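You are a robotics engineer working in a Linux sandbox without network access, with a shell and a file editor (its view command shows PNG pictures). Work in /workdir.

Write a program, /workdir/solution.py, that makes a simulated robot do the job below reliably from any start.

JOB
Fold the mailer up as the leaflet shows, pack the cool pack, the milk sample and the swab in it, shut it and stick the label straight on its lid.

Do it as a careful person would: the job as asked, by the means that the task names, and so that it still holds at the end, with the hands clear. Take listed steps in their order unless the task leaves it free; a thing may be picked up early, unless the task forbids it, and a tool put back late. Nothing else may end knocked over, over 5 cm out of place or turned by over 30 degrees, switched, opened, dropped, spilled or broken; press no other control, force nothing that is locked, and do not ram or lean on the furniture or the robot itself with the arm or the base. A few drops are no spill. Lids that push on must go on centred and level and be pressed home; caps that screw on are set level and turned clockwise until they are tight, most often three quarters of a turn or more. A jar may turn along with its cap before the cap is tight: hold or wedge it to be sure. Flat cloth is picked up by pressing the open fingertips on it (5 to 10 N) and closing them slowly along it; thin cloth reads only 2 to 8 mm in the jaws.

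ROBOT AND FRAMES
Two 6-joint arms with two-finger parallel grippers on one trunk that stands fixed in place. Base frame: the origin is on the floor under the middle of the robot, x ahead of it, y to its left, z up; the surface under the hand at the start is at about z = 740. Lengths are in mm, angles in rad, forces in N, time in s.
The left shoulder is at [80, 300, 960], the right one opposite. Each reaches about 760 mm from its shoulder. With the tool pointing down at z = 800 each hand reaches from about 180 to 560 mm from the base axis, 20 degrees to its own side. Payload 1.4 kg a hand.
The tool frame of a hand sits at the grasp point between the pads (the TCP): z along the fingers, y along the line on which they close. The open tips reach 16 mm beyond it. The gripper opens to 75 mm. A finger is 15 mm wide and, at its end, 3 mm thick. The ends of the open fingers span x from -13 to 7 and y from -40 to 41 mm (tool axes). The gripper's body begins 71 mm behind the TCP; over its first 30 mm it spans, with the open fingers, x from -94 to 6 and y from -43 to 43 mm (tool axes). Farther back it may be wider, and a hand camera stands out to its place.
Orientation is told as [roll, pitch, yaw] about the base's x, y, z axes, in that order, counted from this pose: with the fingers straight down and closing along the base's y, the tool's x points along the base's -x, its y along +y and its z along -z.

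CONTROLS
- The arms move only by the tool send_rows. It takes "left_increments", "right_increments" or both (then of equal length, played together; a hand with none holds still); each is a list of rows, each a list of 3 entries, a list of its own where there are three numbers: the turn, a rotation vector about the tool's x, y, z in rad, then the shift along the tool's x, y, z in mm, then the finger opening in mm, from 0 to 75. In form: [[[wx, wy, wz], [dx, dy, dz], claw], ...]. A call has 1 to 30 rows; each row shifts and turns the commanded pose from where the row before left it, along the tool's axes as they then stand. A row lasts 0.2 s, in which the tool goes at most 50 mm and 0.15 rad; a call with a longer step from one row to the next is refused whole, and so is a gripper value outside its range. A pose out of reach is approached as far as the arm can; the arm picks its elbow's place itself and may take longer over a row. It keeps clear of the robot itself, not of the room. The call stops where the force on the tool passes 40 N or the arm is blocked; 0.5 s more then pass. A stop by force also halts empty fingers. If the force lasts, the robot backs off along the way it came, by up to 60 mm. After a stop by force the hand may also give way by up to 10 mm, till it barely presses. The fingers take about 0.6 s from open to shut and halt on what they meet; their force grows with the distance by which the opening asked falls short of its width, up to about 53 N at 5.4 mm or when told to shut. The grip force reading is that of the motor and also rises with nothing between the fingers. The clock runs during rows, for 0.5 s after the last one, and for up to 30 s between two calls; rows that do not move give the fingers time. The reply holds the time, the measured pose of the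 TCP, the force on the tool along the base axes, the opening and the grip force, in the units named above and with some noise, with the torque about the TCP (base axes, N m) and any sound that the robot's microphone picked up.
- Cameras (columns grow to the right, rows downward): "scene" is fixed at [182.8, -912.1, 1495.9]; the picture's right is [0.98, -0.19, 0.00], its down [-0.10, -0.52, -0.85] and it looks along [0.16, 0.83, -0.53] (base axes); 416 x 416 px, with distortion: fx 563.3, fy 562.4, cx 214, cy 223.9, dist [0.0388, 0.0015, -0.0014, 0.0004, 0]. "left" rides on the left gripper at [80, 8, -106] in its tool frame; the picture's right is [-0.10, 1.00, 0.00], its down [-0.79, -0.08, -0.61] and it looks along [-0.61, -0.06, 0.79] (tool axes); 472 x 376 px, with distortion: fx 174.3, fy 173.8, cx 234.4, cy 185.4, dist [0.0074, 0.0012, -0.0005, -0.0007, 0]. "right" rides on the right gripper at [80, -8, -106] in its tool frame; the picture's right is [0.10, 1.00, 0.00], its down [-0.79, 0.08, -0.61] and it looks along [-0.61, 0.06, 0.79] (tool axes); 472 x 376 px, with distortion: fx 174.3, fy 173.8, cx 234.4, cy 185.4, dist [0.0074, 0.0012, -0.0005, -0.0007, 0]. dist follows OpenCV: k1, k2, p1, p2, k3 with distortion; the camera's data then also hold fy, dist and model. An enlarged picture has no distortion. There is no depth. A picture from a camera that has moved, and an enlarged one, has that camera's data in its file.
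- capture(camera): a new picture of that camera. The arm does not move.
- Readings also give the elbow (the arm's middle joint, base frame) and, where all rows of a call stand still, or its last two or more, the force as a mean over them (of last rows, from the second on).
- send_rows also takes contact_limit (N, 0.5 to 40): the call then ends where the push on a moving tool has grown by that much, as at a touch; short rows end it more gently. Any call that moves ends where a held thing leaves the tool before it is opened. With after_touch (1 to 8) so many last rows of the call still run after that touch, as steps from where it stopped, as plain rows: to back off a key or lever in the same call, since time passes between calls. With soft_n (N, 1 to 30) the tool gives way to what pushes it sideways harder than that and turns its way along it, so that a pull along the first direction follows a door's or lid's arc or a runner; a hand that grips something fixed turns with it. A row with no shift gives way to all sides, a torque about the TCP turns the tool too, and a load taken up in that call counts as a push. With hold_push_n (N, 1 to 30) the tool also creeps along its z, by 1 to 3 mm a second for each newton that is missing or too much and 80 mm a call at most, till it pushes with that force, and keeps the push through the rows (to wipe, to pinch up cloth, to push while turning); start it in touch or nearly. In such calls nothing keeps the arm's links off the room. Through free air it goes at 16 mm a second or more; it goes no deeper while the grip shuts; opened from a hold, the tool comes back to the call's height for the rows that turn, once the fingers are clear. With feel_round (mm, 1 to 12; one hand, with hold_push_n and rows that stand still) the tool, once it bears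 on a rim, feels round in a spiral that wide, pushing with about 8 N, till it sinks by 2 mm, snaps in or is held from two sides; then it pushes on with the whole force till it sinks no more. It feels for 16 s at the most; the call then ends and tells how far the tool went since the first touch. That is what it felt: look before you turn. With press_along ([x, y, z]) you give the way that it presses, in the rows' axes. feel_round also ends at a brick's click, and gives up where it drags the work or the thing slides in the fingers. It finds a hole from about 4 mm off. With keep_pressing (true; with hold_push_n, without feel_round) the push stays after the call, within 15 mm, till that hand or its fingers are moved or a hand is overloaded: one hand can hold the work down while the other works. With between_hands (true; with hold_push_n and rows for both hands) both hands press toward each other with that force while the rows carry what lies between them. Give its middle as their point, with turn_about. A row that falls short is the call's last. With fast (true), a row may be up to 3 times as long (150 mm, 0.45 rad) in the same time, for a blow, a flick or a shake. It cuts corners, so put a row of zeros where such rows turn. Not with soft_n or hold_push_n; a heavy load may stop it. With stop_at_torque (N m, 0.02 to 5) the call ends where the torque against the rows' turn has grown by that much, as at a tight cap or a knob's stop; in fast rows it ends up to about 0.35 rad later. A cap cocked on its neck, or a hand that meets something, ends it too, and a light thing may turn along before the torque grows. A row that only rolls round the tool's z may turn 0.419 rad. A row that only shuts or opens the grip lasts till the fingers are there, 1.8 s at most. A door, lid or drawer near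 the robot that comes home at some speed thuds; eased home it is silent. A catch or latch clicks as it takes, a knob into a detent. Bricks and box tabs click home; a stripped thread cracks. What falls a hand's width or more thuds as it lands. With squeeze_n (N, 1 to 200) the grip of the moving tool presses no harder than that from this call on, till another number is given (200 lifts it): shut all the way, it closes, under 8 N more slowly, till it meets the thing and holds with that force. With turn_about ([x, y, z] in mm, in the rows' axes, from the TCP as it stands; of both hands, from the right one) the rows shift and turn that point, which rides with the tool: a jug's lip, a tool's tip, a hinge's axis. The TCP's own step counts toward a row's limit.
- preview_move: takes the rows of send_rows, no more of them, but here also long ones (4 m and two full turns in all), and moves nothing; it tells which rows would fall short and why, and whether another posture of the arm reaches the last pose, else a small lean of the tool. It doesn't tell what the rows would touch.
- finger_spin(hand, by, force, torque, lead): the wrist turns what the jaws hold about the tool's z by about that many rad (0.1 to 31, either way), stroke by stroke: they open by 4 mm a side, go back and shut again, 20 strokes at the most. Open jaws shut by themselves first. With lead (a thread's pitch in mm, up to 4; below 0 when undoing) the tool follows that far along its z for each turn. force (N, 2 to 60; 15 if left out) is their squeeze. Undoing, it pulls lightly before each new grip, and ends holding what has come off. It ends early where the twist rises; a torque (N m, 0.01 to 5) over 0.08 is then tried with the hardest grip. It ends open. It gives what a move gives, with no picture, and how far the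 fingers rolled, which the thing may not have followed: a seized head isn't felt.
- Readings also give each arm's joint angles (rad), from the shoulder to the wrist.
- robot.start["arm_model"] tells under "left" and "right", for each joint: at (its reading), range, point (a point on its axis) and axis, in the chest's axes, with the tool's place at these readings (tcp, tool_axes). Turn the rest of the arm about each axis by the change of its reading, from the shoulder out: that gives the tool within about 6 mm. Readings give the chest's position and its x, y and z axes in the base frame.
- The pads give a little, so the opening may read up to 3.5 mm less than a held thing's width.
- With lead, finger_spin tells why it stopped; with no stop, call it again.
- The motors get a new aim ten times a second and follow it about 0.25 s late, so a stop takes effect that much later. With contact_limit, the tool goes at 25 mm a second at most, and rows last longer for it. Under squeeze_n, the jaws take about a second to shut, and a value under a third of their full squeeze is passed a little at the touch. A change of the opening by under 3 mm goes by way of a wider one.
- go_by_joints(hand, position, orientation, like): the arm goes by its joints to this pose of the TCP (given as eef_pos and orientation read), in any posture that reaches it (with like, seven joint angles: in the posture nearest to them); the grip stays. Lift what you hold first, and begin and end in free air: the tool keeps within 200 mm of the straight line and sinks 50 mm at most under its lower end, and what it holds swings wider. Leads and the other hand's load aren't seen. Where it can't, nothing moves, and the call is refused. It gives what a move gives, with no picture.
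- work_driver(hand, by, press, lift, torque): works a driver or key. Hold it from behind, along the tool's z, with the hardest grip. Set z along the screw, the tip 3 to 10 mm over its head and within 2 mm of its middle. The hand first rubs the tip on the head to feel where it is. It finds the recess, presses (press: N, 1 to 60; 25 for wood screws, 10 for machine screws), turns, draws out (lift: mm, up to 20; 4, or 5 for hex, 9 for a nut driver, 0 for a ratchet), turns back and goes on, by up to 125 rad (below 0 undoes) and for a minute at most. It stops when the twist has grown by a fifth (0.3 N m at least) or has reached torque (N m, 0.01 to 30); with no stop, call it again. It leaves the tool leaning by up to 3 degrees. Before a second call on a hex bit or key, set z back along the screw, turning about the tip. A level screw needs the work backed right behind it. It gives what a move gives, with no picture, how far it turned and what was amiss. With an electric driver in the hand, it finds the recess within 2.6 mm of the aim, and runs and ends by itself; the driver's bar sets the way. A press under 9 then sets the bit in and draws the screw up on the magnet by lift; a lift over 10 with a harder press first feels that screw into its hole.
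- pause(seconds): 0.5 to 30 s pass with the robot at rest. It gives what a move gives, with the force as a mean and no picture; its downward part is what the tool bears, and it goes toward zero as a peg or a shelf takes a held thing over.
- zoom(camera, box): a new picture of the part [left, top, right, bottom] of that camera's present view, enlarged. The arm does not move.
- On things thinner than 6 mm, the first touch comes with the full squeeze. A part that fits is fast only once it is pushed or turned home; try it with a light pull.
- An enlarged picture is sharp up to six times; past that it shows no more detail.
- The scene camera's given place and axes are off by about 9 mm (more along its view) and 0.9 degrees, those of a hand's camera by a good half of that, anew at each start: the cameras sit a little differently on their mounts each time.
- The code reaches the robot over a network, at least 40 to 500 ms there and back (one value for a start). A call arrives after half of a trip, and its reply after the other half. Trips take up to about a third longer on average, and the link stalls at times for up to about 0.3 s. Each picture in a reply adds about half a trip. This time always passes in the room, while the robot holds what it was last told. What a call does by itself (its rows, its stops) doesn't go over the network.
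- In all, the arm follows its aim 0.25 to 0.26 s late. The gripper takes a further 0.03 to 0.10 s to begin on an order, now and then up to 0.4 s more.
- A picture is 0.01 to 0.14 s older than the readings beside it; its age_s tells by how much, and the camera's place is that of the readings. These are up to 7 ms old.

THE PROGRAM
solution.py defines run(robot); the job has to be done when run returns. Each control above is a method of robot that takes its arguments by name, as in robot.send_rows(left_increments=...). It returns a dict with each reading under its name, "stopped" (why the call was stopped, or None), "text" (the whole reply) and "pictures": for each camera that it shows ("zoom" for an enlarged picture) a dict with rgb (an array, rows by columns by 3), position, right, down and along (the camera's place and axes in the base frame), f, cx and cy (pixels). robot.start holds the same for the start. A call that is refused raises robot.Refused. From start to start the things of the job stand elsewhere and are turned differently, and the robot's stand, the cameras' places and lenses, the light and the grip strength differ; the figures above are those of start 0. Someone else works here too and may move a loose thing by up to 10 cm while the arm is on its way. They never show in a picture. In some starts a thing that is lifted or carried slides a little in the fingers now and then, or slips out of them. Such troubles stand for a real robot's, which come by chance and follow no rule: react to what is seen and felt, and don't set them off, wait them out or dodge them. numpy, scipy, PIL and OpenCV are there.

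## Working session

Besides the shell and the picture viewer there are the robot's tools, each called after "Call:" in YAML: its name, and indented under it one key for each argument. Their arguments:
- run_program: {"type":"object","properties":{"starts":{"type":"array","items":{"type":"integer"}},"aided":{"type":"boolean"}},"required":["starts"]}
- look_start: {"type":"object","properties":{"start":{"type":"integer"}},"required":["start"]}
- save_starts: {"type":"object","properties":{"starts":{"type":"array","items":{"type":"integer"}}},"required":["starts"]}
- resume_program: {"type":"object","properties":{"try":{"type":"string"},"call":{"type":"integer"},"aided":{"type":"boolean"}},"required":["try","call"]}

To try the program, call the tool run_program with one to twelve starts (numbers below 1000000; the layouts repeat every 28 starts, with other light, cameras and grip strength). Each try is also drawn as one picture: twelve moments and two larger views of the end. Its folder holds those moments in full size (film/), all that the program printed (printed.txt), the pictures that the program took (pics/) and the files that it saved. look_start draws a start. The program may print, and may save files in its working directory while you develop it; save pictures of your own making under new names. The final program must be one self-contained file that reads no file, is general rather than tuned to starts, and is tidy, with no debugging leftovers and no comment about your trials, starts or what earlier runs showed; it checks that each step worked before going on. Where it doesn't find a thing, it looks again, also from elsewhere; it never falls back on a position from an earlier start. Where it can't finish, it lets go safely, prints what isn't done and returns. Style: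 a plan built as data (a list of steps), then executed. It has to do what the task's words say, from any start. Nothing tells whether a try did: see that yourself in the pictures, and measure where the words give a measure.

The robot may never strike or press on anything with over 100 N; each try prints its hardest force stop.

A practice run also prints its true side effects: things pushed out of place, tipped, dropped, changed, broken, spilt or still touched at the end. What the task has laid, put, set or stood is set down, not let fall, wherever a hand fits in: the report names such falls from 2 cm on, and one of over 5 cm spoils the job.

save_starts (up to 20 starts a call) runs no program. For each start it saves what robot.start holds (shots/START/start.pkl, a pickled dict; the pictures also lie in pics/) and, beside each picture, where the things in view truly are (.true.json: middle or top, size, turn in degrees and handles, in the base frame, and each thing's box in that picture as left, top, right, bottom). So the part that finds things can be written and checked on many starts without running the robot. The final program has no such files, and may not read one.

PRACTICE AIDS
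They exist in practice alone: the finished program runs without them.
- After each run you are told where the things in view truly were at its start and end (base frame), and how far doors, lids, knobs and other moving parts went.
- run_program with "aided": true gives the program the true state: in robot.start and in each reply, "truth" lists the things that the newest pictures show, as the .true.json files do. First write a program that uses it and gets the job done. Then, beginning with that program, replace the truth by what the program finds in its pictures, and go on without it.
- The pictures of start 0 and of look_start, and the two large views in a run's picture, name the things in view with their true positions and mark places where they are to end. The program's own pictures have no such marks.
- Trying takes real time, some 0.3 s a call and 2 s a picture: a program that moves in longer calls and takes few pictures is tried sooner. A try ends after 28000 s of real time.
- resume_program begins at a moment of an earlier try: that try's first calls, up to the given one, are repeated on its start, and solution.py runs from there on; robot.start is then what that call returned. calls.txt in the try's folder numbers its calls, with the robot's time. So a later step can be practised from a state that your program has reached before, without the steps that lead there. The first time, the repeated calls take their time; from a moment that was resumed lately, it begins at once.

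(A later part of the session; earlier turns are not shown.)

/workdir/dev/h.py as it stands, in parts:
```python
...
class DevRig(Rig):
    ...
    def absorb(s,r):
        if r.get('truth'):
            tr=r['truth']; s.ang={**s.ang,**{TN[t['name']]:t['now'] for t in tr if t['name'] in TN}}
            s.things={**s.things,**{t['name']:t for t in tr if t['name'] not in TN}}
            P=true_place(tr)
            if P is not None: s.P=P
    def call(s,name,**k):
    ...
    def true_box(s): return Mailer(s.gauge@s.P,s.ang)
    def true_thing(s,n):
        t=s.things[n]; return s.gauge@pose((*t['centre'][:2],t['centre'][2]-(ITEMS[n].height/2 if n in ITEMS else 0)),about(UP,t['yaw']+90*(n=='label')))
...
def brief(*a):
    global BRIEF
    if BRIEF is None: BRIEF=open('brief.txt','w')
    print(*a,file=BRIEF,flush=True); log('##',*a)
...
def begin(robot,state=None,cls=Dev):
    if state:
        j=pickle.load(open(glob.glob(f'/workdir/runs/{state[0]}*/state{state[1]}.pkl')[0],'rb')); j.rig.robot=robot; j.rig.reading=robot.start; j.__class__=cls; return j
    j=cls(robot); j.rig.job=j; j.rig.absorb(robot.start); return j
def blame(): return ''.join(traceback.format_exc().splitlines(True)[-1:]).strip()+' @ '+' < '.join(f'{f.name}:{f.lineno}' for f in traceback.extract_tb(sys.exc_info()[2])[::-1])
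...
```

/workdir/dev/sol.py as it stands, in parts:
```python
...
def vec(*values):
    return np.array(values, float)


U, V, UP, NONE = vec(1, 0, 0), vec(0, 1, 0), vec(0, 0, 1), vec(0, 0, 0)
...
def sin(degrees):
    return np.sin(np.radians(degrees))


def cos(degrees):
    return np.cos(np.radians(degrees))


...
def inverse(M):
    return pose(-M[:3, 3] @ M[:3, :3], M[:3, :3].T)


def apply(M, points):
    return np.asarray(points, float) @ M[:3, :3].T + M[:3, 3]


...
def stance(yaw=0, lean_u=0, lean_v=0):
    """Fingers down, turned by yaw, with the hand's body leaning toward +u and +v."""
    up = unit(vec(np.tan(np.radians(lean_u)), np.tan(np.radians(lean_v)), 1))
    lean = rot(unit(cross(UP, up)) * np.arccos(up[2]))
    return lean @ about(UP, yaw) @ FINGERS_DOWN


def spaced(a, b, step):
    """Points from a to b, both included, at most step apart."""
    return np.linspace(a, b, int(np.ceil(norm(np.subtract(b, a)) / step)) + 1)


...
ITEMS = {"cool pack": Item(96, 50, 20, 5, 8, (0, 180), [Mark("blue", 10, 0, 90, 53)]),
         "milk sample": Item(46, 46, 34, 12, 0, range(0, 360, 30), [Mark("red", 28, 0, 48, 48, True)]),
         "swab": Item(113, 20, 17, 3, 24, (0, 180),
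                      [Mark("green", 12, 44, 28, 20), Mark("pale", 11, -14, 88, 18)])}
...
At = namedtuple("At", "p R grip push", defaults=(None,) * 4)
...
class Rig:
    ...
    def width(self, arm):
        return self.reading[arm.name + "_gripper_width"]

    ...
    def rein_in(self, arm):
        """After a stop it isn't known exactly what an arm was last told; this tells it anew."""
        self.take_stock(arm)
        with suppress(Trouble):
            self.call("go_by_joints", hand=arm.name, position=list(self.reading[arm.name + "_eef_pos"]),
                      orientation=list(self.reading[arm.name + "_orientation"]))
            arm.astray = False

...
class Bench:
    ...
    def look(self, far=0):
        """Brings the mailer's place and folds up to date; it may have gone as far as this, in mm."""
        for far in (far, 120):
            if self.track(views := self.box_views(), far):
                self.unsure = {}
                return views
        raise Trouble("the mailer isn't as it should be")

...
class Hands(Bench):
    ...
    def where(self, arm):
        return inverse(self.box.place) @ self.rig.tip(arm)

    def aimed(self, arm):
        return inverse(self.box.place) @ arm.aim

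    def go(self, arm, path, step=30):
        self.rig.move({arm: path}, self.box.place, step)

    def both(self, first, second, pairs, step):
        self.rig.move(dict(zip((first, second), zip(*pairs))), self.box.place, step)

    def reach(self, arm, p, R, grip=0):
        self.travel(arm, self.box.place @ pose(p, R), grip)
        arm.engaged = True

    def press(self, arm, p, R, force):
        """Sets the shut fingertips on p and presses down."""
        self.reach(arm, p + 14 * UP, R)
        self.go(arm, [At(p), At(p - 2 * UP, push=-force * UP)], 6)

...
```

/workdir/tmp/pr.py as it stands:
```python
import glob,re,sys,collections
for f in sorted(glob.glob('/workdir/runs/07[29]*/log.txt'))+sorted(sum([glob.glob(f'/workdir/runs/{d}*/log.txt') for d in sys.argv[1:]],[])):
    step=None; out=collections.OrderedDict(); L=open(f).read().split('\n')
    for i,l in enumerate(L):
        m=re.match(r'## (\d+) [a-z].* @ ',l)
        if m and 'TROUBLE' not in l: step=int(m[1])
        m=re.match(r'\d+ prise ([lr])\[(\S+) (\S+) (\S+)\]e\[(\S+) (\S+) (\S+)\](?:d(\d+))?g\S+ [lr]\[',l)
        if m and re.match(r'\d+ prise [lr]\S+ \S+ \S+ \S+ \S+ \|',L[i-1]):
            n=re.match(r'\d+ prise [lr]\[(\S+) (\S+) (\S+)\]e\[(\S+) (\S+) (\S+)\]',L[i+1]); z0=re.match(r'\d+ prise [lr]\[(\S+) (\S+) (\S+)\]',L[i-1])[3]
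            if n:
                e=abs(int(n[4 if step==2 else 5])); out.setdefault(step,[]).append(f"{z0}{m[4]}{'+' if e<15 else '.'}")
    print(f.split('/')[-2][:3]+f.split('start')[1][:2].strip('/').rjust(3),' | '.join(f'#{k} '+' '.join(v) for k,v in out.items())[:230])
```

```bash
cd /workdir; cat src/d_rig.py src/f_bench.py; cat dev/h.py; cat dev/full.py
```

```text
# ---------------------------------------------------------------- moving

# A waypoint of the fingertips; what is left out stays as it was.
At = namedtuple("At", "p R grip push", defaults=(None,) * 4)
# One row of a move: the pose asked for, the fingertips' aim, the opening and the push.
Order = namedtuple("Order", "sent aim grip push")

HAND_GAP, LINK_GAP, THING_GAP = 18, 22, 14


def row_between(A, B, grip):
    change = inverse(A) @ B
    return [rotvec_of(change[:3, :3]).tolist(), change[:3, 3].tolist(), float(grip)]


def rows_needed(A, B, shift, turn):
    return max(norm(B[:3, 3] - A[:3, 3]) / shift, norm(rotvec_of(A[:3, :3].T @ B[:3, :3])) / turn)


def camera_place(picture):
    axes = np.array([picture["right"], picture["down"], picture["along"]]).T
    return pose(picture["position"], Rotation.from_matrix(axes).as_matrix())


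class Rig:
    """Moves the fingertips along waypoints, and finds free routes between them."""

    def __init__(self, robot):
        self.robot, self.reading, self.clicks = robot, robot.start, 0
        self.left, self.right = Arm("left"), Arm("right")
        self.arm = {1: self.left, -1: self.right}
        self.lens = robot.start["pictures"]
        for arm in self.arm.values():
            arm.mount = inverse(self.read(arm)) @ camera_place(self.lens[arm.name])
            self.take_stock(arm)

    def call(self, name, **arguments):
        try:
            reply = getattr(self.robot, name)(**arguments)
        except self.robot.Refused as refusal:
            raise Trouble(f"{name} was refused: {refusal}")
        if "left_eef_pos" in reply:
            self.reading = reply
            self.clicks += str(reply.get("heard", "")).count("click")
        return reply

    def picture(self, camera, box=None):
        if box is None:
            return self.call("capture", camera=camera)["pictures"][camera]
        return self.call("zoom", camera=camera, box=[int(side) for side in box])["pictures"]["zoom"]

    def read(self, arm):
        turn = Rotation.from_euler("xyz", self.reading[arm.name + "_orientation"])
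        return pose(self.reading[arm.name + "_eef_pos"], turn.as_matrix() @ FINGERS_DOWN)

    def tip(self, arm):
        return arm.tip_at(arm.joints(self.read(arm)))

    def felt(self, arm):
        return arm.felt(self.read(arm))

    def width(self, arm):
        return self.reading[arm.name + "_gripper_width"]

    def take_stock(self, arm):
        arm.sent, arm.aim, arm.push = self.read(arm), self.tip(arm), NONE

    def rein_in(self, arm):
        """After a stop it isn't known exactly what an arm was last told; this tells it anew."""
        self.take_stock(arm)
        with suppress(Trouble):
            self.call("go_by_joints", hand=arm.name, position=list(self.reading[arm.name + "_eef_pos"]),
                      orientation=list(self.reading[arm.name + "_orientation"]))
            arm.astray = False

    def wait(self, seconds):
        self.call("pause", seconds=seconds)

    def move(self, paths, frame=np.eye(4), step=30, **options):
        """Plays each arm's waypoints (given in frame) together, step mm in a row at most."""
        now, orders = {arm: (arm.aim, arm.grip, arm.push) for arm in paths}, []
        for i in range(max(map(len, paths.values()))):
            then, count = {}, 1
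            for arm, (tip, grip, push) in now.items():
                at = paths[arm][min(i, len(paths[arm]) - 1)]
                then[arm] = (pose(tip[:3, 3] if at.p is None else apply(frame, at.p),
                                  tip[:3, :3] if at.R is None else frame[:3, :3] @ at.R),
                             grip if at.grip is None else at.grip,
                             push if at.push is None else frame[:3, :3] @ at.push)
                count = max(count, rows_needed(tip, then[arm][0], step, 0.12), norm(then[arm][2] - push) / 3)
            for t in np.linspace(0, 1, int(np.ceil(count - 1e-6)) + 1)[1:]:
                orders.append({})
                for arm in paths:
                    (A, g0, f0), (B, g1, f1) = now[arm], then[arm]
                    state = blend(A, B, t), g0 + (g1 - g0) * t, f0 + (f1 - f0) * t
                    orders[-1][arm] = Order(arm.command(*state), *state)
            now = then
        self.play(orders, options)

    def play(self, orders, options):
        """Sends the orders as rows.  A stop makes both arms forget what they were told."""
        while orders:
            rows, played = {arm.name + "_increments": [] for arm in orders[0]}, []
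            while orders and len(played) < 30:
                need = max(rows_needed(arm.sent, order.sent, 49, 0.145) for arm, order in orders[0].items())
                for arm, order in orders[0].items():
                    sent = blend(arm.sent, order.sent, 1 / max(np.ceil(need), 1))
                    rows[arm.name + "_increments"].append(row_between(arm.sent, sent, order.grip))
                    arm.sent, arm.aim, arm.grip, arm.push = order._replace(sent=sent)
                played.append(orders[0] if need > 1 else orders.pop(0))
            reply = self.call("send_rows", **rows, **options)
            stopped = reply["stopped"] or ("out of reach" if "out of reach" in reply["text"] else "")
            if stopped:
                idle = {arm: Order(arm.sent, arm.aim, arm.grip, arm.push) for arm in self.arm.values()}
                for arm in self.arm.values():
                    arm.astray = True
                    if reply["stopped"] or f"{arm.name} hand out of reach" in reply["text"]:
                        self.take_stock(arm)
                if "left the tool" not in stopped:
                    raise Trouble(f"a move ended early ({stopped})")
                done = int(re.search(r"row (\d+)", reply["text"])[1])
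                orders = [idle | order for order in played[min(done, len(played) - 1):] + orders]

    def beside(self, arm):
        partner = self.arm[-arm.side]
        return cKDTree(partner.outline(partner.aim, partner.grip)), partner.links(partner.aim)

    def crowded(self, arm, tip, grip):
        """Whether the other arm is near this pose."""
        other, links = self.beside(arm)
        return arm.gap(tip, grip, other) < 40 or arm.link_gap(tip, links) < 55

    def allowed(self, arm, route):
        """Whether the robot itself would follow the route."""
        route = route[::-1][::len(route) // 30 + 1][::-1]
        sent = [arm.sent] + [arm.command(M, arm.grip, NONE) for M in route]
        rows = [row_between(A, B, arm.grip) for A, B in zip(sent, sent[1:])]
        return "fall short" not in self.call("preview_move", **{arm.name + "_increments": rows})["text"]

    def route(self, arm, goal, grip, things, gap=THING_GAP):
        """A short route that is nowhere tighter than it has to be at its own ends.

        It leaves and arrives in a straight line, and goes by the joints in between.
        """
        things, (other, links) = cKDTree(things), self.beside(arm)
        start, goal = (arm.tip_at(arm.joints(arm.command(end, grip, NONE))) for end in (arm.aim, goal))
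        grip = max(grip, arm.grip)

        def room(tip):
            hand = apply(tip, arm.hand(grip))
            return vec(arm.gap(tip, grip, other) - HAND_GAP, arm.link_gap(tip, links) - LINK_GAP,
                       arm.gap(tip, grip, things) - gap, hand[:, 2].min() - TABLE - gap, off_beam(hand).min() - 20)

        def sidings(end, count):
            """Straight ways from an end that lose no room, each with its last posture."""
            least, found = room(end).clip(None, 0) - 2.5, [([end], arm.posture(end))]
            toward = unit((vec(60, 300 * arm.side, 0) - end[:3, 3]) * (1, 1, 0))
            for way in (UP, -end[:3, 2], unit(UP + toward), unit(UP + V * arm.side), unit(UP - U),
                        unit(UP + U), V * arm.side)[:count]:
                line = [end]
                for far in (5, 11, 19, 32, 48, 66, 86, 108, 130, 150):
                    line = line + [pose(way * far) @ end]
                    if (room(line[-1]) < least).any():
                        break
                    if far in (32, 66, 108, 150) and arm.reaches(line[-1], 2, grip):
                        found.append((line, arm.posture(line[-1])))
            return [(line, q) for line, q in found if room(line[-1]).min() > -3] or found

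        def distance(a, b):
            return norm((a - b) * (450, 450, 350, 230, 180, 130))

        def swing(a, b):
            return np.linspace(a, b, 2 + int(distance(a, b) / 20))[1:]

        def length(line):
            return norm(line[-1][:3, 3] - line[0][:3, 3])

        def proposals(count, spreads):
            leaving, arriving, found = sidings(start, count), sidings(goal, count), {}
            for spread in spreads:
                (out, a), (back, b) = (ways[chance.integers(len(ways))] for ways in (leaving, arriving))
                via = a + (b - a) * chance.random(6) + chance.normal(0, spread, 6) if spread else (a + b) / 2
                via = np.clip(via, JOINT_LOW + 0.1, JOINT_HIGH - 0.1)
                found[round(length(out) + length(back) + distance(a, via) + distance(via, b), 3)] = out, a, via, b, back
            return [found[cost] for cost in sorted(found)]

        chance, wide = np.random.default_rng(0), np.repeat([0, 0.15, 0.3, 0.5], 200)
        for count, spreads, slack in ((0, [0], 3), (1, [0] * 80, 3), (7, wide, 3), (7, wide, 8)):
            refused = 0
            for out, a, via, b, back in proposals(count, spreads):
                postures = np.vstack([swing(a, via), swing(via, b)])
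                least = np.minimum(room(out[-1]), room(back[-1])).clip(None, 0) - slack
                if (count > 1 or least.min() > -7) and all((room(arm.tip_at(q)) > least).all() for q in chance.permutation(postures)):
                    route = out[2::2] + [arm.tip_at(q) for q in postures[-3::-2][::-1]] + back[::-2]
                    if self.allowed(arm, route):
                        return route
                    if (refused := refused + 1) > 7:
                        break
        raise NoRoute(f"no free route for the {arm.name} hand")

    def travel(self, arm, goal, grip, things, gap=THING_GAP):
        if arm.astray:
            self.rein_in(arm)
        route = self.route(arm, goal, grip, things, gap)
        self.move({arm: [At(M[:3, 3], M[:3, :3], grip, NONE) for M in route]}, step=44)
# ---------------------------------------------------------------- keeping track

class Bench:
    """What is known of the things on the table, and the looking that keeps it true."""

    def __init__(self, robot):
        self.rig = Rig(robot)
        self.left, self.right, self.arm = self.rig.left, self.rig.right, self.rig.arm
        self.tint = dict.fromkeys(("left", "right", "scene"), USUAL_TINT)
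        self.box = self.label = self.leaflet = self.edge = None
        self.items, self.packed, self.views, self.unsure = {}, {}, [], {}

    def fixtures(self):
        """Points on the wall, the leaflet and the label feeder, or wherever they may be."""
        wall = WALL + self.wall() * V
        if self.label is None:
            low = lattice((150, -620, TABLE + 78), (750, 460, TABLE + 78), 18).reshape(-1, 3)
            return np.vstack([wall, low] + [apply(on_table(585, y, 0), LEAFLET) for y in (-300, 100)])
        return np.vstack([wall, apply(self.leaflet, LEAFLET), apply(self.label, FEEDER)])

    def wall(self):
        """How near a wall may be on the left; the leaflet stands in the middle of the table."""
        return 465 if self.leaflet is None else self.leaflet[1, 3] + 625

    def obstacles(self, but=None):
        places = self.items | {name: self.box.place @ place for name, place in self.packed.items()}
        items = [apply(place, ITEMS[name].points()) for name, place in places.items() if name != but]
        return np.vstack([self.fixtures()] + items + ([self.box.points()] if self.box else []))

    def travel(self, arm, goal, grip=None, but=None):
        """Takes a hand to goal by a free route; an idle hand in its way is parked first."""
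        grip, partner = arm.grip if grip is None else grip, self.arm[-arm.side]
        if not partner.engaged and self.rig.crowded(arm, goal, grip):
            self.park(partner)
        try:
            self.rig.travel(arm, goal, grip, self.obstacles(but))
        except NoRoute:
            if partner.engaged:
                raise
            self.park(partner)
            self.rig.travel(arm, goal, grip, self.obstacles(but))

    def go_to_any(self, arm, tips):
        """Takes a hand to the first of these poses that is free and within its reach."""
        things = cKDTree(self.obstacles())
        for tip in tips:
            with suppress(NoRoute):
                if arm.reaches(tip, 3, arm.grip) and arm.gap(tip, arm.grip, things) > 16:
                    return self.travel(arm, tip)
        raise NoRoute(f"the {arm.name} hand has nowhere to look from")

    def park(self, arm):
        self.rig.travel(arm, pose((330, 300 * arm.side, 950), stance()), arm.grip, self.obstacles())

    def masked(self, view):
        for arm in self.arm.values():
            tip = self.rig.tip(arm)
            view.hide(apply(tip, arm.hand(self.rig.width(arm))), 10)
            view.hide(arm.links(tip), 45)
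        return view

    def view(self, arm, points=None, slack=1):
        """A new view from a hand's camera, enlarged as far as still holds the points."""
        q, lens, frame = arm.joints(self.rig.read(arm)), self.rig.lens[arm.name], None
        if points is not None:
            local, size = apply(inverse(arm.camera(q)), points), vec(*lens["rgb"].shape[1::-1])
            pixels = (local[:, :2] / local[:, 2:].clip(20) * lens["f"] + (lens["cx"], lens["cy"])).clip(0, size)
            half = size / 2 * np.clip(((np.ptp(pixels, axis=0) + 24) / size).max(), 0.25, 1)
            middle = ((pixels.min(0) + pixels.max(0)) / 2).clip(half, size - half)
            frame = np.r_[middle - half, middle + half].round()
        picture = self.rig.picture(arm.name, frame)
        q = arm.joints(camera_place(picture) @ inverse(arm.mount))
        return self.masked(View(picture, arm.camera(q), self.tint[arm.name], slack))

    def scene_view(self):
        picture = self.rig.picture("scene")
        return self.masked(View(picture, camera_place(picture), self.tint["scene"]))

    def view_from(self, arm, tips, points=None):
        self.go_to_any(arm, tips)
        return self.view(arm, points)

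    def find_mailer(self):
        views = [self.scene_view()] + [self.view(arm) for arm in self.arm.values()]
        for arm in (self.left, self.right, None):
            place, score = find_blank(views)
            if score > 0.3:
                self.box = Mailer(place)
                return
            if arm:
                views.append(self.view_from(arm, [pose((340, 190 * arm.side, 960), stance(0, 0, 15 * arm.side))]))
        raise Trouble("the mailer isn't to be seen")
< truncated lines 298-334 >
...ate_arms(self):
        """Learns how far the arms' readings are off, with the flat blank as the measure."""
        self.find_mailer()
        sightings, tips, self.views = [], {}, []
        for arm in self.arm.values():
            self.park(self.arm[-arm.side])
            for tip in self.stations(arm, 17):
                with suppress(NoRoute):
                    self.rig.travel(arm, tip, 75, self.obstacles())
                    if view := self.sight_blank(arm):
                        self.views.append(view)
                        sightings.append((arm, arm.joints(self.rig.read(arm)), inverse(self.box.place) @ view.place))
            if sum(own is arm for own, _, _ in sightings) < 10:
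                raise Trouble(f"the {arm.name} camera has seen too little of the blank")
            tips[arm] = self.sight_fingertips(arm)
        self.box.place, misfits = calibrate(self.box.place, sightings, tips)
        for view, (_, _, camera) in zip(self.views, sightings):
            view.move_to(self.box.place @ camera)
        for arm in self.arm.values():
            arm.aim = self.rig.tip(arm)
            self.rig.move({arm: [At()]})
        if np.percentile(misfits, 70) > 3.5:
            raise Trouble("the views of the blank don't agree")

    def scan(self, arm, attempt=0):
        """Views of the table on this arm's side; from other places at each attempt."""
        s, shift = arm.side, 35 * vec(sin(120 * attempt), cos(120 * attempt) - 1)
        outermost = min(420, self.wall() - 140) if s > 0 else 420
        return [self.view_from(arm, [pose((*(vec(x, y) + shift) * (1, s), z), stance(yaw * s, lean))
                                     for z in (975, 950, 925)])
                for x, y, yaw, lean in ((400, 200, -80, -5), (370, outermost, -85, 0), (450, 290, 0, -12))]

    def search(self, views, marks, level):
        """Roughly where a thing with these marks stands, anywhere before the leaflet."""
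        ahead, aside, _ = np.moveaxis(apply(inverse(self.leaflet), np.insert(TABLE_GRID, 2, TABLE, -1)), -1, 0)
        allowed = (TABLE_GRID[..., 0] > self.edge - 30) & ((ahead < 0) | (abs(aside) > 260))
        return max((find_marks(view, marks, level, allowed) for view in views), key=lambda found: found[1])

    def survey_table(self):
        """Finds the table's edge, the leaflet, the label and the things to pack."""
        left, right = self.scan(self.left), self.scan(self.right)
        views = left + right + self.views[::3]
        self.leaflet, self.edge = find_leaflet(views), find_table_edge(views)
        self.label = self.inspect(self.right, "label", self.search(right, LABEL_MARKS, LABEL_LEVEL)[0])
        for name, item in ITEMS.items():
            place, score = self.search(left, item.marks, TABLE)
            self.items[name] = place if score > 0.35 else self.inspect(self.left, name, place)

    def inspect(self, arm, name, place):
        """The exact place of the label or an item, seen from close by; if it has gone, it is sought."""
        marks, level = (ITEMS[name].marks, TABLE) if name in ITEMS else (LABEL_MARKS, LABEL_LEVEL)
        for attempt in range(4):
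            if attempt:
                place = self.search(self.scan(arm, attempt - 1), marks, level)[0]
            bearing = np.degrees(np.arctan2(place[1, 3] - 300 * arm.side, place[0, 3] - 60))
            tips = [arm.sighting(place[:3, 3], about(UP, bearing) @ stance(yaw * arm.side, lean, 0), far)
                    for lean in (8, -5, -18, -30) for yaw in (0, -80) for far in (240, 290)]
            with suppress(NoRoute):
                view = self.view_from(arm, tips, apply(place, block(190, 190, 30, 60)))
                place, score = fit_marks([view], marks, place)
                if score > 0.45:
                    return place
        raise Trouble(f"the {name} isn't to be seen")

    def box_views(self):
        """Views of the mailer from the hands that are free, each from its own side."""
        free = [arm for arm in self.arm.values() if not arm.engaged]
        middle = pose(self.box.place[:3, 3], about(UP, np.clip(wrap(heading(self.box.place)), -15, 15)))
        for arm in free:
            s = arm.side
            self.go_to_any(arm, [middle @ pose((u, v * s, z), stance(0, lean, 15 * s)) for z in (150, 185)
                                 for u, lean in ((0, 0), (25, 6), (-40, -8), (55, 10)) for v in (185, 150, 225)])
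        return [self.view(arm, self.box.points()) for arm in free]

    def expect(self, flap, angle, least, most, along_with=({},)):
        """Notes where a flap is likely to be, and between which angles the next look has to seek it."""
        self.box.angles[flap] = angle
        self.unsure[flap] = [{flap: other} | shape for other in np.arange(least, most + 1, 5) for shape in along_with]

    def look(self, far=0):
        """Brings the mailer's place and folds up to date; it may have gone as far as this, in mm."""
        for far in (far, 120):
            if self.track(views := self.box_views(), far):
                self.unsure = {}
                return views
        raise Trouble("the mailer isn't as it should be")

    def track(self, views, far):
        box = self.box
        if far:
            box = seek_mailer(box, views, far, max(int(far / 14), 4))
        spread = np.r_[8, 8, 3, 0, [12 if name in self.unsure else 3 for name in NAMES[1:]]]
        box = Mailer(fit_mailer(box, views, spread, (12, 8, 5))[0].place, box.angles)
        for flap in NAMES:
            if self.unsure.get(flap):
                box = max((box.bent(shape) for shape in self.unsure[flap]),
                          key=lambda guess: np.dot(agreement(guess, views, offspring(flap)), (1, -0.25)))
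        box = fit_mailer(box, views, spread, (6, 4, 3, 2, 2))[0]
        found, expected = agreement(box, views)
        if found > 0.4 * expected:
            self.box = box
        return self.box is box
"""development harness: logs against the truth"""
import sys,os,pickle,re,traceback,inspect,time,glob,copy
sys.path.insert(0,'/workdir/dev')
from sol import *
import sol
np.set_printoptions(precision=1,suppress=True,linewidth=200)
TN={'mailer front wall':'front','mailer back wall':'back','mailer lid':'lid','mailer tuck flap':'tuck'}
for n,s in(('left',1),('right',-1)):
    for a,b in(('front ear','front ear'),('back ear','back ear'),('lid wing','wing'),('outer wall','outer'),('wall top','top'),('inner wall','inner')): TN[f'mailer {n} {a}']=(b,s)
def short(k): return k if isinstance(k,str) else 'lr'[k[1]<0]+''.join(w[0] for w in k[0].split())
LOG=None
def log(*a):
    global LOG
    if LOG is None: LOG=open('log.txt','w')
    print(re.sub(r'\[ ','[',re.sub(' +',' ',' '.join(map(str,a)))).replace('. ',' ').replace('.]',']'),file=LOG,flush=True)
def true_place(tr):
    A=[];B=[]
    for t in tr:
        k=TN.get(t['name'])
        if k and PANELS[k].parent=='floor': A.append(PANELS[k].hinge[:2]); B.append(t['pivot'][:2])
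    if len(A)<2:
        m=[t for t in tr if t['name']=='mailer']
        return on_table(*m[0]['centre'][:2],m[0]['yaw']+90) if m else None
    A=np.array(A);B=np.array(B,float); a=A-A.mean(0); b=B-B.mean(0); th=np.arctan2((a[:,0]*b[:,1]-a[:,1]*b[:,0]).sum(),(a*b).sum())
    return on_table(*(B.mean(0)-rot([0,0,th])[:2,:2]@A.mean(0)),np.degrees(th))
def xyy(D): return '(%.1f,%.1f,%.1f)'%(D[0,3],D[1,3],heading(D))
class DevRig(Rig):
    n=0; job=None; ang={}; things={}; P=None; shown={}; gauge=np.eye(4); chop=0; only=(); last=None; verbose=1
    def absorb(s,r):
        if r.get('truth'):
            tr=r['truth']; s.ang={**s.ang,**{TN[t['name']]:t['now'] for t in tr if t['name'] in TN}}
            s.things={**s.things,**{t['name']:t for t in tr if t['name'] not in TN}}
            P=true_place(tr)
            if P is not None: s.P=P
    def call(s,name,**k):
        s.n+=1
        try: r=Rig.call(s,name,**k)
        except Trouble as e: s.n-=0; log('   REFUSED',e); raise
        s.absorb(r)
        if name=='preview_move':
            if 'fall short' in r['text']: log('   pv',r['text'][:200].replace('\n',' '))
        else:
            ex=[l for l in r['text'].split('\n') if not l.startswith(('left_','right_','time','chest','stops so far','left joints','right joints'))]
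            if ex and 'time' in r and name in('send_rows','pause','go_by_joints'): log('   !!',str(ex)[:200])
        return r
    def picture(s,*a):
        s.last=Rig.picture(s,*a); return s.last
    def true_box(s): return Mailer(s.gauge@s.P,s.ang)
    def true_thing(s,n):
        t=s.things[n]; return s.gauge@pose((*t['centre'][:2],t['centre'][2]-(ITEMS[n].height/2 if n in ITEMS else 0)),about(UP,t['yaw']+90*(n=='label')))
    def state(s):
        new={k:v for k,v in s.ang.items() if abs(v-s.shown.get(k,0))>1.5}
        o=' '.join(f'{short(k)}={v:.0f}' for k,v in new.items()); s.shown={**s.shown,**new}
        if s.P is not None and s.job.box:
            D=inverse(s.job.box.place)@s.gauge@s.P
            if norm(D[:2,3])>2 or abs(heading(D))>1.2: o='M(%.0f,%.0f,%.0f) '%(D[0,3],D[1,3],heading(D))+o
        m=s.things.get('mailer')
        if m and m['tilt']: o=f"t{m['tilt']} "+o
        return o
    def move(s,paths,*a,**k):
        n=max(map(len,paths.values())); fs=[]; f=sys._getframe(1)
        while f and len(fs)<7: fs.append(f.f_code.co_name); f=f.f_back
        if s.chop and n>s.chop and 'travel' not in fs[:2] and (not s.only or set(s.only)&set(fs)) and (a[1:2] or [0])[0]!=10:
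            for i in range(0,n,s.chop): s.move({h:p[i:i+s.chop] or [At()] for h,p in paths.items()},*a,**k)
            return
        tag=[f for f in fs if f not in('go','both','move','play')][0]
        try: Rig.move(s,paths,*a,**k)
        finally:
            j=s.job
            if j.box and j.label is not None and s.verbose:
                old=s.shown; st=s.state()
                if tag not in('travel','lift_off') or old!=s.shown: log(s.n,tag,*[f"{a.name[0]}{j.where(a)[:3,3].round()}e{(j.where(a)-j.aimed(a))[:3,3].round()}"+(f"d{norm((a.sent-s.read(a))[:3,3]):.0f}" if norm((a.sent-s.read(a))[:3,3])>12 else '')+(f"g{s.width(a)}" if a.grip>0 or s.width(a)>.3 else '') for a in paths],'|',st)
sol.Rig=DevRig
class Dev(Job):
    kept=[]
    def view(s,arm,*a,**k):
        v=Job.view(s,arm,*a,**k); v.raw=(s.rig.n,arm.name,{k:x for k,x in s.rig.last.items()},v.place.copy(),v.tint,v.slack,np.packbits(v.hidden)); return v
    def dump(s,tag,views,**more):
        r=s.rig; pickle.dump(dict(views=[v.raw for v in views if hasattr(v,'raw')],ang=r.ang,P=r.P,gauge=r.gauge,things=r.things,**more),open(f'{tag}{r.n:04d}.pkl','wb'))
    def save(s,tag=''):
        r=s.rig.robot; rd=s.rig.reading; s.rig.robot=None; s.rig.reading=None
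        pickle.dump(s,open(f'state{s.rig.n}.pkl','wb')); s.rig.robot=r; s.rig.reading=rd; log('=====',s.rig.n,tag,'t=%.0f cpu=%.0f'%(rd['time'],time.process_time()))
BRIEF=None
def brief(*a):
    global BRIEF
    if BRIEF is None: BRIEF=open('brief.txt','w')
    print(*a,file=BRIEF,flush=True); log('##',*a)
class Watch(Dev):
    """the real job, compared with the truth; cheat mends what the eyes get wrong"""
    cheat=1
    def calibrate_arms(s):
        Dev.calibrate_arms(s); r=s.rig
        if r.P is not None: r.gauge=s.box.place@inverse(r.P); brief('gauge',xyy(inverse(r.P)@s.box.place))
    def survey_table(s):
        Dev.survey_table(s); s.views=[]; brief('edge',s.edge,'leaflet',xyy(s.leaflet),*[n[:4]+xyy(inverse(s.rig.true_thing(n))@P) for n,P in s.items.items() if n in s.rig.things])
    def scan(s,*a):
        v=Dev.scan(s,*a); s.dump('scan',v); return v
    def inspect(s,arm,n,place):
        P=Dev.inspect(s,arm,n,place); r=s.rig
        if n in r.things:
            T=r.true_thing(n); brief(' ',r.n,'inspect',n,xyy(inverse(T)@P),'moved %.0f'%norm((P-place)[:2,3]))
            if s.cheat and norm((T-P)[:2,3])>12: brief('  FIX'); return T
        return P
    def track(s,views,far):
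        prior=copy.deepcopy(s.box); s.dump('look',views,prior=prior,unsure=s.unsure,far=far); t=time.time(); ok=Dev.track(s,views,far); r=s.rig
        if r.P is None: return ok
        T=r.true_box(); D=inverse(T.place)@s.box.place; bad={k:s.box.angles[k]-T.angles[k] for k in NAMES if abs(s.box.angles[k]-T.angles[k])>(8 if k[0] in('top','inner') else 4)}
        fix=s.cheat and (not ok or norm(D[:2,3])>4 or abs(heading(D))>2.5 or any(abs(bad.get(k,0))>10 for k in s.unsure))
        brief(' ',r.n,'look','' if ok else 'UNSURE',xyy(D),'drift%.0f'%norm((T.place-prior.place)[:2,3]),' '.join(f'{short(k)}={T.angles[k]:.0f}' for k in s.unsure),'| err',' '.join(f'{short(k)}{v:+.0f}' for k,v in bad.items()),'FIX'*bool(fix))
        if fix: s.box=T; return True
        return ok
    def final_views(s):
        with suppress(Trouble): s.let_go(); s.dump('final',s.box_views(),box=s.box)
    def slide(s,route): brief(' ',s.rig.n,'slide to',xyy(route[-1])); Dev.slide(s,route)
    def carry(s,n,g):
        Dev.carry(s,n,g)
        if n in s.rig.things: brief(' ',s.rig.n,'carried',n,xyy(s.items[n]),'err',xyy(inverse(s.items[n])@s.rig.true_thing(n)),'tilt',s.rig.things[n]['tilt'])
def play_plan(j,first=0,last=99):
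    sol.print=lambda *a:brief('  TROUBLE',j.rig.n,blame()[:230])
    for i,st in list(enumerate(PLAN))[first:last]:
        if i>1: j.save(f'before {i}')
        brief(i,st.words,'@',j.rig.n)
        if not j.perform(st._replace(action=getattr(type(j),st.action.__name__))): brief('GAVE UP'); break
    j.save('end')
    if last>50: j.final_views()
    j.stand_back(); r=j.rig
    if r.P is not None:
        T=r.true_box(); brief('END cpu%.0f'%time.process_time(),' '.join(f'{short(k)}={v:.0f}' for k,v in T.angles.items()),*[n[:4]+xyy(inverse(T.place)@r.true_thing(n)) for n in [*ITEMS,'label'] if n in r.things])
def unraw(raw):
    n,name,p,place,white,slack,hid=raw; v=View(p,place.copy(),white-white[1],slack); v.hidden=np.unpackbits(hid)[:v.red.size].reshape(v.red.shape); v.rgb=p['rgb']; v.name=name; return v
def begin(robot,state=None,cls=Dev):
    if state:
        j=pickle.load(open(glob.glob(f'/workdir/runs/{state[0]}*/state{state[1]}.pkl')[0],'rb')); j.rig.robot=robot; j.rig.reading=robot.start; j.__class__=cls; return j
    j=cls(robot); j.rig.job=j; j.rig.absorb(robot.start); return j
def blame(): return ''.join(traceback.format_exc().splitlines(True)[-1:]).strip()+' @ '+' < '.join(f'{f.name}:{f.lineno}' for f in traceback.extract_tb(sys.exc_info()[2])[::-1])
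def guarded(f):
    def run(robot):
        try: f(robot)
        except Exception: brief('CRASH',blame())
    return run
def resume(robot,cands,cls=None):
    """picks among (run, call) the one whose time is that of robot.start"""
    def t(c): return float([l for l in open(f'/workdir/runs/{c[0]}/calls.txt') if l.startswith(f'{c[1]} ')][0].split()[1])
    c=min(cands,key=lambda c:abs(t(c)-robot.start['time'])); brief('from',c); return begin(robot,c,cls or Watch)
import sys; sys.path.insert(0,'/workdir/dev')
from h import *
@guarded
def run(robot):
    play_plan(begin(robot,cls=Watch))
```

```bash
cd /workdir; cat > dev/prisetest2.py <<'E'
import sys; sys.path.insert(0,'/workdir/dev')
from h import *
def trial(j,lean,F,g,chunks,roll=0,tilt=-3,v=-50):
    arm,holder=j.right,j.left; out=-U; reach=61; hinge=vec(-59,v,0); R=stance(90,-lean,tilt)
    weight=holder.push@j.box.place[:3,:3]
    side=np.sign(R[:,1]@out)
    edge=hinge-R[:,1]*side*g/2+reach*out
    def at(angle,dn=0):
        Ra=stance(90,-lean+roll*angle,tilt)
        p=hinge-Ra[:,1]*side*g/2+reach*(out*cos(angle)+UP*sin(angle))-0.45*F*out
        return At(p,Ra,push=-out*F-UP*max(F*(sin(angle)-0.2),dn)),At(push=weight+0.6*F*out)
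    if not arm.engaged: j.reach(arm,edge+7*out+14*UP,R,g)
    j.go(arm,[At(edge+7*out+6*UP,R,g),At(edge+7*out+UP),At(edge+5*out,push=-6*UP),At(edge,push=-2*out-4.5*UP)],5)
    j.both(arm,holder,[at(0,d) for d in (4.5,3,2,2)],8)
    def st():
        w=j.where(arm); tip=w[:3,3]+w[:3,1]*side*g/2; a=j.rig.ang['front']; B=inverse(j.box.place)@j.rig.true_box().place
        e=apply(B,hinge+reach*(out*cos(a)+UP*sin(a)))
        return '%.1f(%.1f,%.1f)e%.0f'%(a,(tip-e)[0],(tip-e)[2],(j.aimed(arm)-w)[0,3])
    o=[st()]
    for c in chunks:
        j.both(arm,holder,[at(a) for a in c],12); o.append(st())
        if j.rig.ang['front']<c[-1]-9: break
    brief(f'lean {lean} F {F} g {g} roll {roll}:',*o)
    p=j.aimed(arm)[:3,3]
    j.both(arm,holder,[(At(p+8*out,push=NONE),At(push=weight)),(At(vec(*(edge+9*out)[:2],p[2]+3)),At())],8)
    brief('   rest %.1f'%j.rig.ang['front'])
@guarded
def run(robot):
    j=begin(robot,('079_start4',186),Watch); r=j.rig; r.absorb(robot.start); r.verbose=0
    for a in j.arm.values(): a.grip=r.width(a); r.rein_in(a)
    r.call('capture',camera='scene'); j.box=r.true_box(); j.items={n:r.true_thing(n) for n in ITEMS}; j.look()
    j.press(j.left,vec(25,5,2.5),stance(-25,10,30),16)
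    steps=[(0,.7,1.5,3),(5.5,8),(10.5,13),(14.5,),(16,),(17.5,),(19,),(21,),(24,)]
    one=[(0,.7,1.5,*spaced(3,24,2.5))]; fast=[(0,1.5,6,15,24)]
    for a in [(4,10,60,steps),(4,10,60,fast),(8,7,0,one),(0,7,0,one),(8,10,60,one),(4,14,60,one),(4,10,60,one,0.5)]:
        try: trial(j,*a)
        except Trouble: brief(a,blame()[:120]); r.rein_in(j.right); j.press(j.left,vec(25,5,2.5),stance(-25,10,30),16)
E
cp dev/prisetest2.py solution.py
```

```text
(no output)
```

Call:
resume_program:
  try: "079_start4"
  call: 369
  aided: true

```text
start 4: the program ran to its end; ended at 708 s after 46 calls; force stops 0; side effects: ms box is still touched; picture: runs/085_start4/film.png
truly, at the start (base frame, mm): mailer middle [255.0, 9.0, 741.0], turned -81.0 degrees; cool pack middle [357.0, 257.0, 750.0], turned 172.0 degrees; mailer inside top [259.0, 10.0, 743.0], turned -81.0 degrees; milk sample middle [493.0, 211.0, 757.0], turned -135.0 degrees; swab middle [452.0, 363.0, 748.0], turned 145.0 degrees; label middle [485.0, -282.0, 815.0], turned -130.0 degrees; mailer right outer wall middle [273.0, -111.0, 741.0], turned to -0.0 degrees (shut 90.0, open 0.0); mailer right wall top middle [278.0, -144.0, 741.0], turned to 0.0 degrees (shut 90.0, open 0.0); mailer right back ear middle [359.0, -90.0, 741.0], turned to 0.0 degrees (shut 90.0, open 0.0); mailer back wall middle [343.0, 23.0, 741.0], turned to -0.0 degrees (shut 90.0, open 0.0); mailer right front ear middle [185.0, -116.0, 741.0], turned to -0.0 degrees (shut 90.0, open 0.0); mailer front wall middle [167.0, -4.0, 741.0], turned to 0.0 degrees (shut 90.0, open 0.0); mailer right inner wall middle [283.0, -177.0, 741.0], turned to 0.0 degrees (shut 90.0, open 0.0); mailer right lid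 wing middle [447.0, -65.0, 741.0], turned to 0.0 degrees (shut 90.0, open 0.0); mailer lid middle [430.0, 36.0, 741.0], turned to -0.0 degrees (shut 90.0, open 0.0); mailer left outer wall middle [237.0, 129.0, 741.0], turned to -0.0 degrees (shut 90.0, open 0.0)
truly, at the end (base frame, mm): mailer middle [338.0, 10.0, 741.0], turned -56.0 degrees; cool pack middle [309.0, 336.0, 750.0], turned 180.0 degrees; mailer inside top [341.0, 12.0, 743.0], turned -56.0 degrees; milk sample middle [569.0, 316.0, 757.0], turned -45.0 degrees; swab middle [452.0, 363.0, 748.0], turned 145.0 degrees; label middle [485.0, -282.0, 815.0], turned -130.0 degrees; mailer front wall middle [264.0, -39.0, 748.0], turned to 13.1 degrees (shut 90.0, open 0.0); mailer back wall middle [412.0, 60.0, 742.0], turned to 0.0 degrees (shut 90.0, open 0.0); mailer right front ear middle [328.0, -133.0, 748.0], turned to 0.1 degrees (shut 90.0, open 0.0); mailer left outer wall middle [270.0, 111.0, 742.0], turned to 0.4 degrees (shut 90.0, open 0.0); mailer left back ear middle [348.0, 153.0, 742.0], turned to 0.0 degrees (shut 90.0, open 0.0); mailer right outer wall middle [405.0, -91.0, 742.0], turned to 0.2 degrees (shut 90.0, open 0.0); mailer right back ear middle [474.0, -36.0, 742.0], turned to 0.2 degrees (shut 90.0, open 0.0); mailer left wall top middle [251.0, 139.0, 742.0], turned to 0.1 degrees (shut 90.0, open 0.0); mailer lid middle [485.0, 108.0, 742.0], turned to -0.0 degrees (shut 90.0, open 0.0); mailer right wall top middle [424.0, -119.0, 742.0], turned to 0.4 degrees (shut 90.0, open 0.0)
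truly, parts that move: mailer right outer wall turns from 90 (shut) to 0 (open) degrees: -0 at the start, -0 to 0.2 on the way, 0.2 at the end; mailer right wall top turns from 90 (shut) to 0 (open) degrees: 0 at the start, 0 to 0.5 on the way, 0.4 at the end; mailer right back ear turns from 90 (shut) to 0 (open) degrees: 0 at the start, 0 to 0.2 on the way, 0.2 at the end; mailer back wall turns from 90 (shut) to 0 (open) degrees: -0 at the start, -0 to 0.1 on the way, 0 at the end; mailer right front ear turns from 90 (shut) to 0 (open) degrees: -0 at the start, -0 to 0.1 on the way, 0.1 at the end; mailer front wall turns from 90 (shut) to 0 (open) degrees: 0 at the start, 0 to 32 on the way, 13.1 at the end; mailer right inner wall turns from 90 (shut) to 0 (open) degrees: 0 at the start, 0 to 0.2 on the way, 0.2 at the end; mailer right lid wing turns from 90 (shut) to 0 (open) degrees: 0 at the start, 0 to 0 on the way, 0 at the end
```

```bash
cd /workdir; cat runs/085*/brief.txt
```

```text
  195 look  (0.3,-0.9,0.0) drift0  | err  
lean 4 F 10 g 60 roll 0: 0.0(4.6,0.5)e-0 1.3(4.6,0.7)e-0 6.7(4.5,1.0)e-0 11.6(4.5,1.0)e0 12.6(4.0,0.8)e0 0.1(35.9,18.0)e-29
   rest 0.1
lean 4 F 10 g 60 roll 0: 0.4(4.2,0.2)e-0 0.0(44.4,26.9)e-34
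   rest 0.0
lean 8 F 7 g 0 roll 0: -0.0(1.7,0.2)e1 0.0(40.5,31.2)e-33
   rest 0.0
lean 0 F 7 g 0 roll 0: -0.0(1.2,0.0)e1 21.9(1.3,0.5)e2
   rest 5.3
lean 8 F 10 g 60 roll 0: 5.3(4.9,-5.3)e-2 27.6(4.1,-4.3)e-3
   rest 9.2
lean 4 F 14 g 60 roll 0: 7.2(4.6,-7.1)e-0 29.0(3.8,-6.2)e-1
   rest 10.9
lean 4 F 10 g 60 roll 0.5: 9.1(4.7,-8.5)e-2 32.0(1.7,-8.3)e-3
   rest 13.1
```

```bash
cd /workdir; sed -i 's/for a in \[(4,10,60,steps).*/for a in [(0,10,60,one),(-3,10,60,one),(0,7,60,one),(0,10,0,one),(0,7,0,one),(0,7,0,one)]:/' dev/prisetest2.py; cp dev/prisetest2.py solution.py; grep -n "FINGER\|def fingers" -A3 src/b_arm.py | head -60
```

```text
31:    FINGERS = {(side, fine): finger_points(side, 2 if fine else 11)
32-               for side in (1, -1) for fine in (True, False)}
33-
34-    def __init__(self, name):
--
153:    def fingers(self, grip, fine=False):
154:        return np.vstack([self.FINGERS[side, fine] + V * side * grip / 2 for side in (1, -1)])
155-
156-    def hand(self, grip):
157-        return np.vstack([self.fingers(grip), self.body, self.load])
```

Call:
resume_program:
  try: "079_start4"
  call: 369
  aided: true

```text
start 4: the program ran to its end; ended at 694 s after 38 calls; force stops 0; side effects: ms box is still touched; picture: runs/086_start4/film.png
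truly, at the start (base frame, mm): mailer middle [255.0, 9.0, 741.0], turned -81.0 degrees; cool pack middle [357.0, 257.0, 750.0], turned 172.0 degrees; mailer inside top [259.0, 10.0, 743.0], turned -81.0 degrees; milk sample middle [493.0, 211.0, 757.0], turned -135.0 degrees; swab middle [452.0, 363.0, 748.0], turned 145.0 degrees; label middle [485.0, -282.0, 815.0], turned -130.0 degrees; mailer right outer wall middle [273.0, -111.0, 741.0], turned to -0.0 degrees (shut 90.0, open 0.0); mailer right wall top middle [278.0, -144.0, 741.0], turned to 0.0 degrees (shut 90.0, open 0.0); mailer right back ear middle [359.0, -90.0, 741.0], turned to 0.0 degrees (shut 90.0, open 0.0); mailer back wall middle [343.0, 23.0, 741.0], turned to -0.0 degrees (shut 90.0, open 0.0); mailer right front ear middle [185.0, -116.0, 741.0], turned to -0.0 degrees (shut 90.0, open 0.0); mailer front wall middle [167.0, -4.0, 741.0], turned to 0.0 degrees (shut 90.0, open 0.0); mailer right inner wall middle [283.0, -177.0, 741.0], turned to 0.0 degrees (shut 90.0, open 0.0); mailer right lid wing middle [447.0, -65.0, 741.0], turned to 0.0 degrees (shut 90.0, open 0.0); mailer lid middle [430.0, 36.0, 741.0], turned to -0.0 degrees (shut 90.0, open 0.0); mailer left outer wall middle [237.0, 129.0, 741.0], turned to -0.0 degrees (shut 90.0, open 0.0)
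truly, at the end (base frame, mm): mailer middle [337.0, 9.0, 741.0], turned -56.0 degrees; cool pack middle [309.0, 336.0, 750.0], turned 180.0 degrees; mailer inside top [340.0, 12.0, 743.0], turned -56.0 degrees; milk sample middle [569.0, 316.0, 757.0], turned -45.0 degrees; swab middle [452.0, 363.0, 748.0], turned 145.0 degrees; label middle [485.0, -282.0, 815.0], turned -130.0 degrees; mailer back wall middle [412.0, 59.0, 741.0], turned to 0.0 degrees (shut 90.0, open 0.0); mailer front wall middle [263.0, -39.0, 748.0], turned to 13.2 degrees (shut 90.0, open 0.0); mailer right front ear middle [327.0, -134.0, 748.0], turned to 0.1 degrees (shut 90.0, open 0.0); mailer left outer wall middle [270.0, 111.0, 742.0], turned to 0.1 degrees (shut 90.0, open 0.0); mailer left back ear middle [348.0, 153.0, 742.0], turned to 0.0 degrees (shut 90.0, open 0.0); mailer right outer wall middle [404.0, -92.0, 742.0], turned to 0.0 degrees (shut 90.0, open 0.0); mailer right back ear middle [473.0, -37.0, 742.0], turned to 0.1 degrees (shut 90.0, open 0.0); mailer left wall top middle [251.0, 139.0, 742.0], turned to 0.2 degrees (shut 90.0, open 0.0); mailer lid middle [485.0, 107.0, 742.0], turned to -0.0 degrees (shut 90.0, open 0.0); mailer left front ear middle [201.0, 56.0, 748.0], turned to 0.0 degrees (shut 90.0, open 0.0)
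truly, parts that move: mailer right outer wall turns from 90 (shut) to 0 (open) degrees: -0 at the start, -0 to -0 on the way, 0 at the end; mailer right wall top turns from 90 (shut) to 0 (open) degrees: 0 at the start, 0 to 0.5 on the way, 0.5 at the end; mailer right back ear turns from 90 (shut) to 0 (open) degrees: 0 at the start, 0 to 0.1 on the way, 0.1 at the end; mailer back wall turns from 90 (shut) to 0 (open) degrees: -0 at the start, -0 to -0 on the way, 0 at the end; mailer right front ear turns from 90 (shut) to 0 (open) degrees: -0 at the start, -0 to 0.1 on the way, 0.1 at the end; mailer front wall turns from 90 (shut) to 0 (open) degrees: 0 at the start, 0 to 34 on the way, 13.2 at the end; mailer right inner wall turns from 90 (shut) to 0 (open) degrees: 0 at the start, 0 to 0.2 on the way, 0.2 at the end; mailer right lid wing turns from 90 (shut) to 0 (open) degrees: 0 at the start, 0 to 0 on the way, 0 at the end
```

```bash
cd /workdir; cat runs/086*/brief.txt; python tmp/pr.py 072 079 | tail -40
```

```text
  195 look  (0.4,-0.9,0.0) drift0  | err  
lean 0 F 10 g 60 roll 0: -0.0(21.7,2.7)e-17 0.0(54.2,24.4)e-44
   rest 0.0
lean -3 F 10 g 60 roll 0: 0.0(-3.9,7.7)e9 0.0(54.0,22.9)e-44
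   rest 0.0
lean 0 F 7 g 60 roll 0: 0.0(-3.4,4.4)e7 0.0(48.1,25.2)e-39
   rest 0.0
lean 0 F 10 g 0 roll 0: 0.0(1.6,0.6)e3 22.3(1.6,1.2)e3
   rest 5.2
lean 0 F 7 g 0 roll 0: 5.0(0.1,-5.0)e2 28.7(-0.4,-4.0)e1
   rest 9.6
lean 0 F 7 g 0 roll 0: 9.3(-0.4,-10.0)e2 34.0(-1.3,-9.1)e-1
   rest 13.2
072 19 #2 12. 22. 33+ | #7 23+ | #9 23+ | #11 12+ 23+ | #12 22+ 23+
072 22 #2 01. 12+ | #7 34+ | #9 34+ | #11 34+ 34+ | #12 23+
072 25 #2 23. 34. 56. 23+ | #7 12+ | #9 23+ | #11 23. 12+ 22+ | #12 55. 44+
072  4 
072  6 
072  9 #2 12. 12. 23+ | #7 02+ | #9 24+ | #11 01+ 10+ | #12 12+ 13+
079  0 #2 22+ 23+ | #7 23+ | #9 23+ | #11 22+ 12+ | #12 33+
079 10 #2 12. 13+ | #7 23+ | #9 24+ | #11 12+ | #12 33+
079 12 #2 12. 12. 22. 02. 12. 11. 11+ | #7 12+ | #9 23+ | #11 22. 23+ 45+ | #12 12+
079 14 #2 -01. 02. 13+ | #7 33+ | #9 01+ | #11 23+ 22+ 33+ | #12 01+ 01+
079 18 #2 12. 02+ | #7 12+ | #9 -01+ | #11 23+ | #12 22+ 12+
079 22 #2 12+ 12+ | #7 45+ | #9 24+ | #11 45+ | #12 33+
079 25 #2 12. 34. 513. 24. 34. 13. 23. 45. 23. 34. 23+ | #7 12+ | #9 35+ | #11 13. 11+ 21+ | #12 35. 45+ 45. 35+
079  4 #2 22. 23. 24. 22. 34. 23. 22. 24. 23. 33. 23. 23. 24. 23. 44.
079  5 #2 -10+ -11+ | #7 23+ | #9 02+ 12. 27. 14. 26. | #11 33. 23. 44. 33+ | #12 22+ 23+
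079  6 #2 22. 12+ | #7 45+ 46. 49. 48. 57. | #9 23+ | #11 34+ 34+ 56+ | #12 33+ 32+
079  8 #2 13. 22. 13. 11. 12. 11. 02. 13. 11. 02. 01+ 01+ | #7 23+ | #9 12+ | #11 22+ | #12 00+ -00+
079  9 #2 13. 13+ | #7 02+ | #9 24+ | #11 11. 12+ | #12 12+ 12+
072  0 #2 22. 23+ | #7 24+ | #9 23+ | #11 33+ 34+ | #12 23+
072  1 #2 12+ 12+ | #7 23+ | #9 11+ | #11 33+ | #12 12+ 12+
072 10 #2 14. 12. 24+ | #7 22+ | #9 33+ | #11 11+ 12+ | #12 34+ 34+ 34+
072 12 
072 19 #2 12. 22. 33+ | #7 23+ | #9 23+ | #11 12+ 23+ | #12 22+ 23+
072 22 #2 01. 12+ | #7 34+ | #9 34+ | #11 34+ 34+ | #12 23+
072 25 #2 23. 34. 56. 23+ | #7 12+ | #9 23+ | #11 23. 12+ 22+ | #12 55. 44+
072  4 
072  6 
072  9 #2 12. 12. 23+ | #7 02+ | #9 24+ | #11 01+ 10+ | #12 12+ 13+
079  0 #2 22+ 23+ | #7 23+ | #9 23+ | #11 22+ 12+ | #12 33+
079 10 #2 12. 13+ | #7 23+ | #9 24+ | #11 12+ | #12 33+
079 12 #2 12. 12. 22. 02. 12. 11. 11+ | #7 12+ | #9 23+ | #11 22. 23+ 45+ | #12 12+
079 14 #2 -01. 02. 13+ | #7 33+ | #9 01+ | #11 23+ 22+ 33+ | #12 01+ 01+
079 18 #2 12. 02+ | #7 12+ | #9 -01+ | #11 23+ | #12 22+ 12+
079 22 #2 12+ 12+ | #7 45+ | #9 24+ | #11 45+ | #12 33+
079 25 #2 12. 34. 513. 24. 34. 13. 23. 45. 23. 34. 23+ | #7 12+ | #9 35+ | #11 13. 11+ 21+ | #12 35. 45+ 45. 35+
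079  4 #2 22. 23. 24. 22. 34. 23. 22. 24. 23. 33. 23. 23. 24. 23. 44.
079  5 #2 -10+ -11+ | #7 23+ | #9 02+ 12. 27. 14. 26. | #11 33. 23. 44. 33+ | #12 22+ 23+
079  6 #2 22. 12+ | #7 45+ 46. 49. 48. 57. | #9 23+ | #11 34+ 34+ 56+ | #12 33+ 32+
079  8 #2 13. 22. 13. 11. 12. 11. 02. 13. 11. 02. 01+ 01+ | #7 23+ | #9 12+ | #11 22+ | #12 00+ -00+
079  9 #2 13. 13+ | #7 02+ | #9 24+ | #11 11. 12+ | #12 12+ 12+
```

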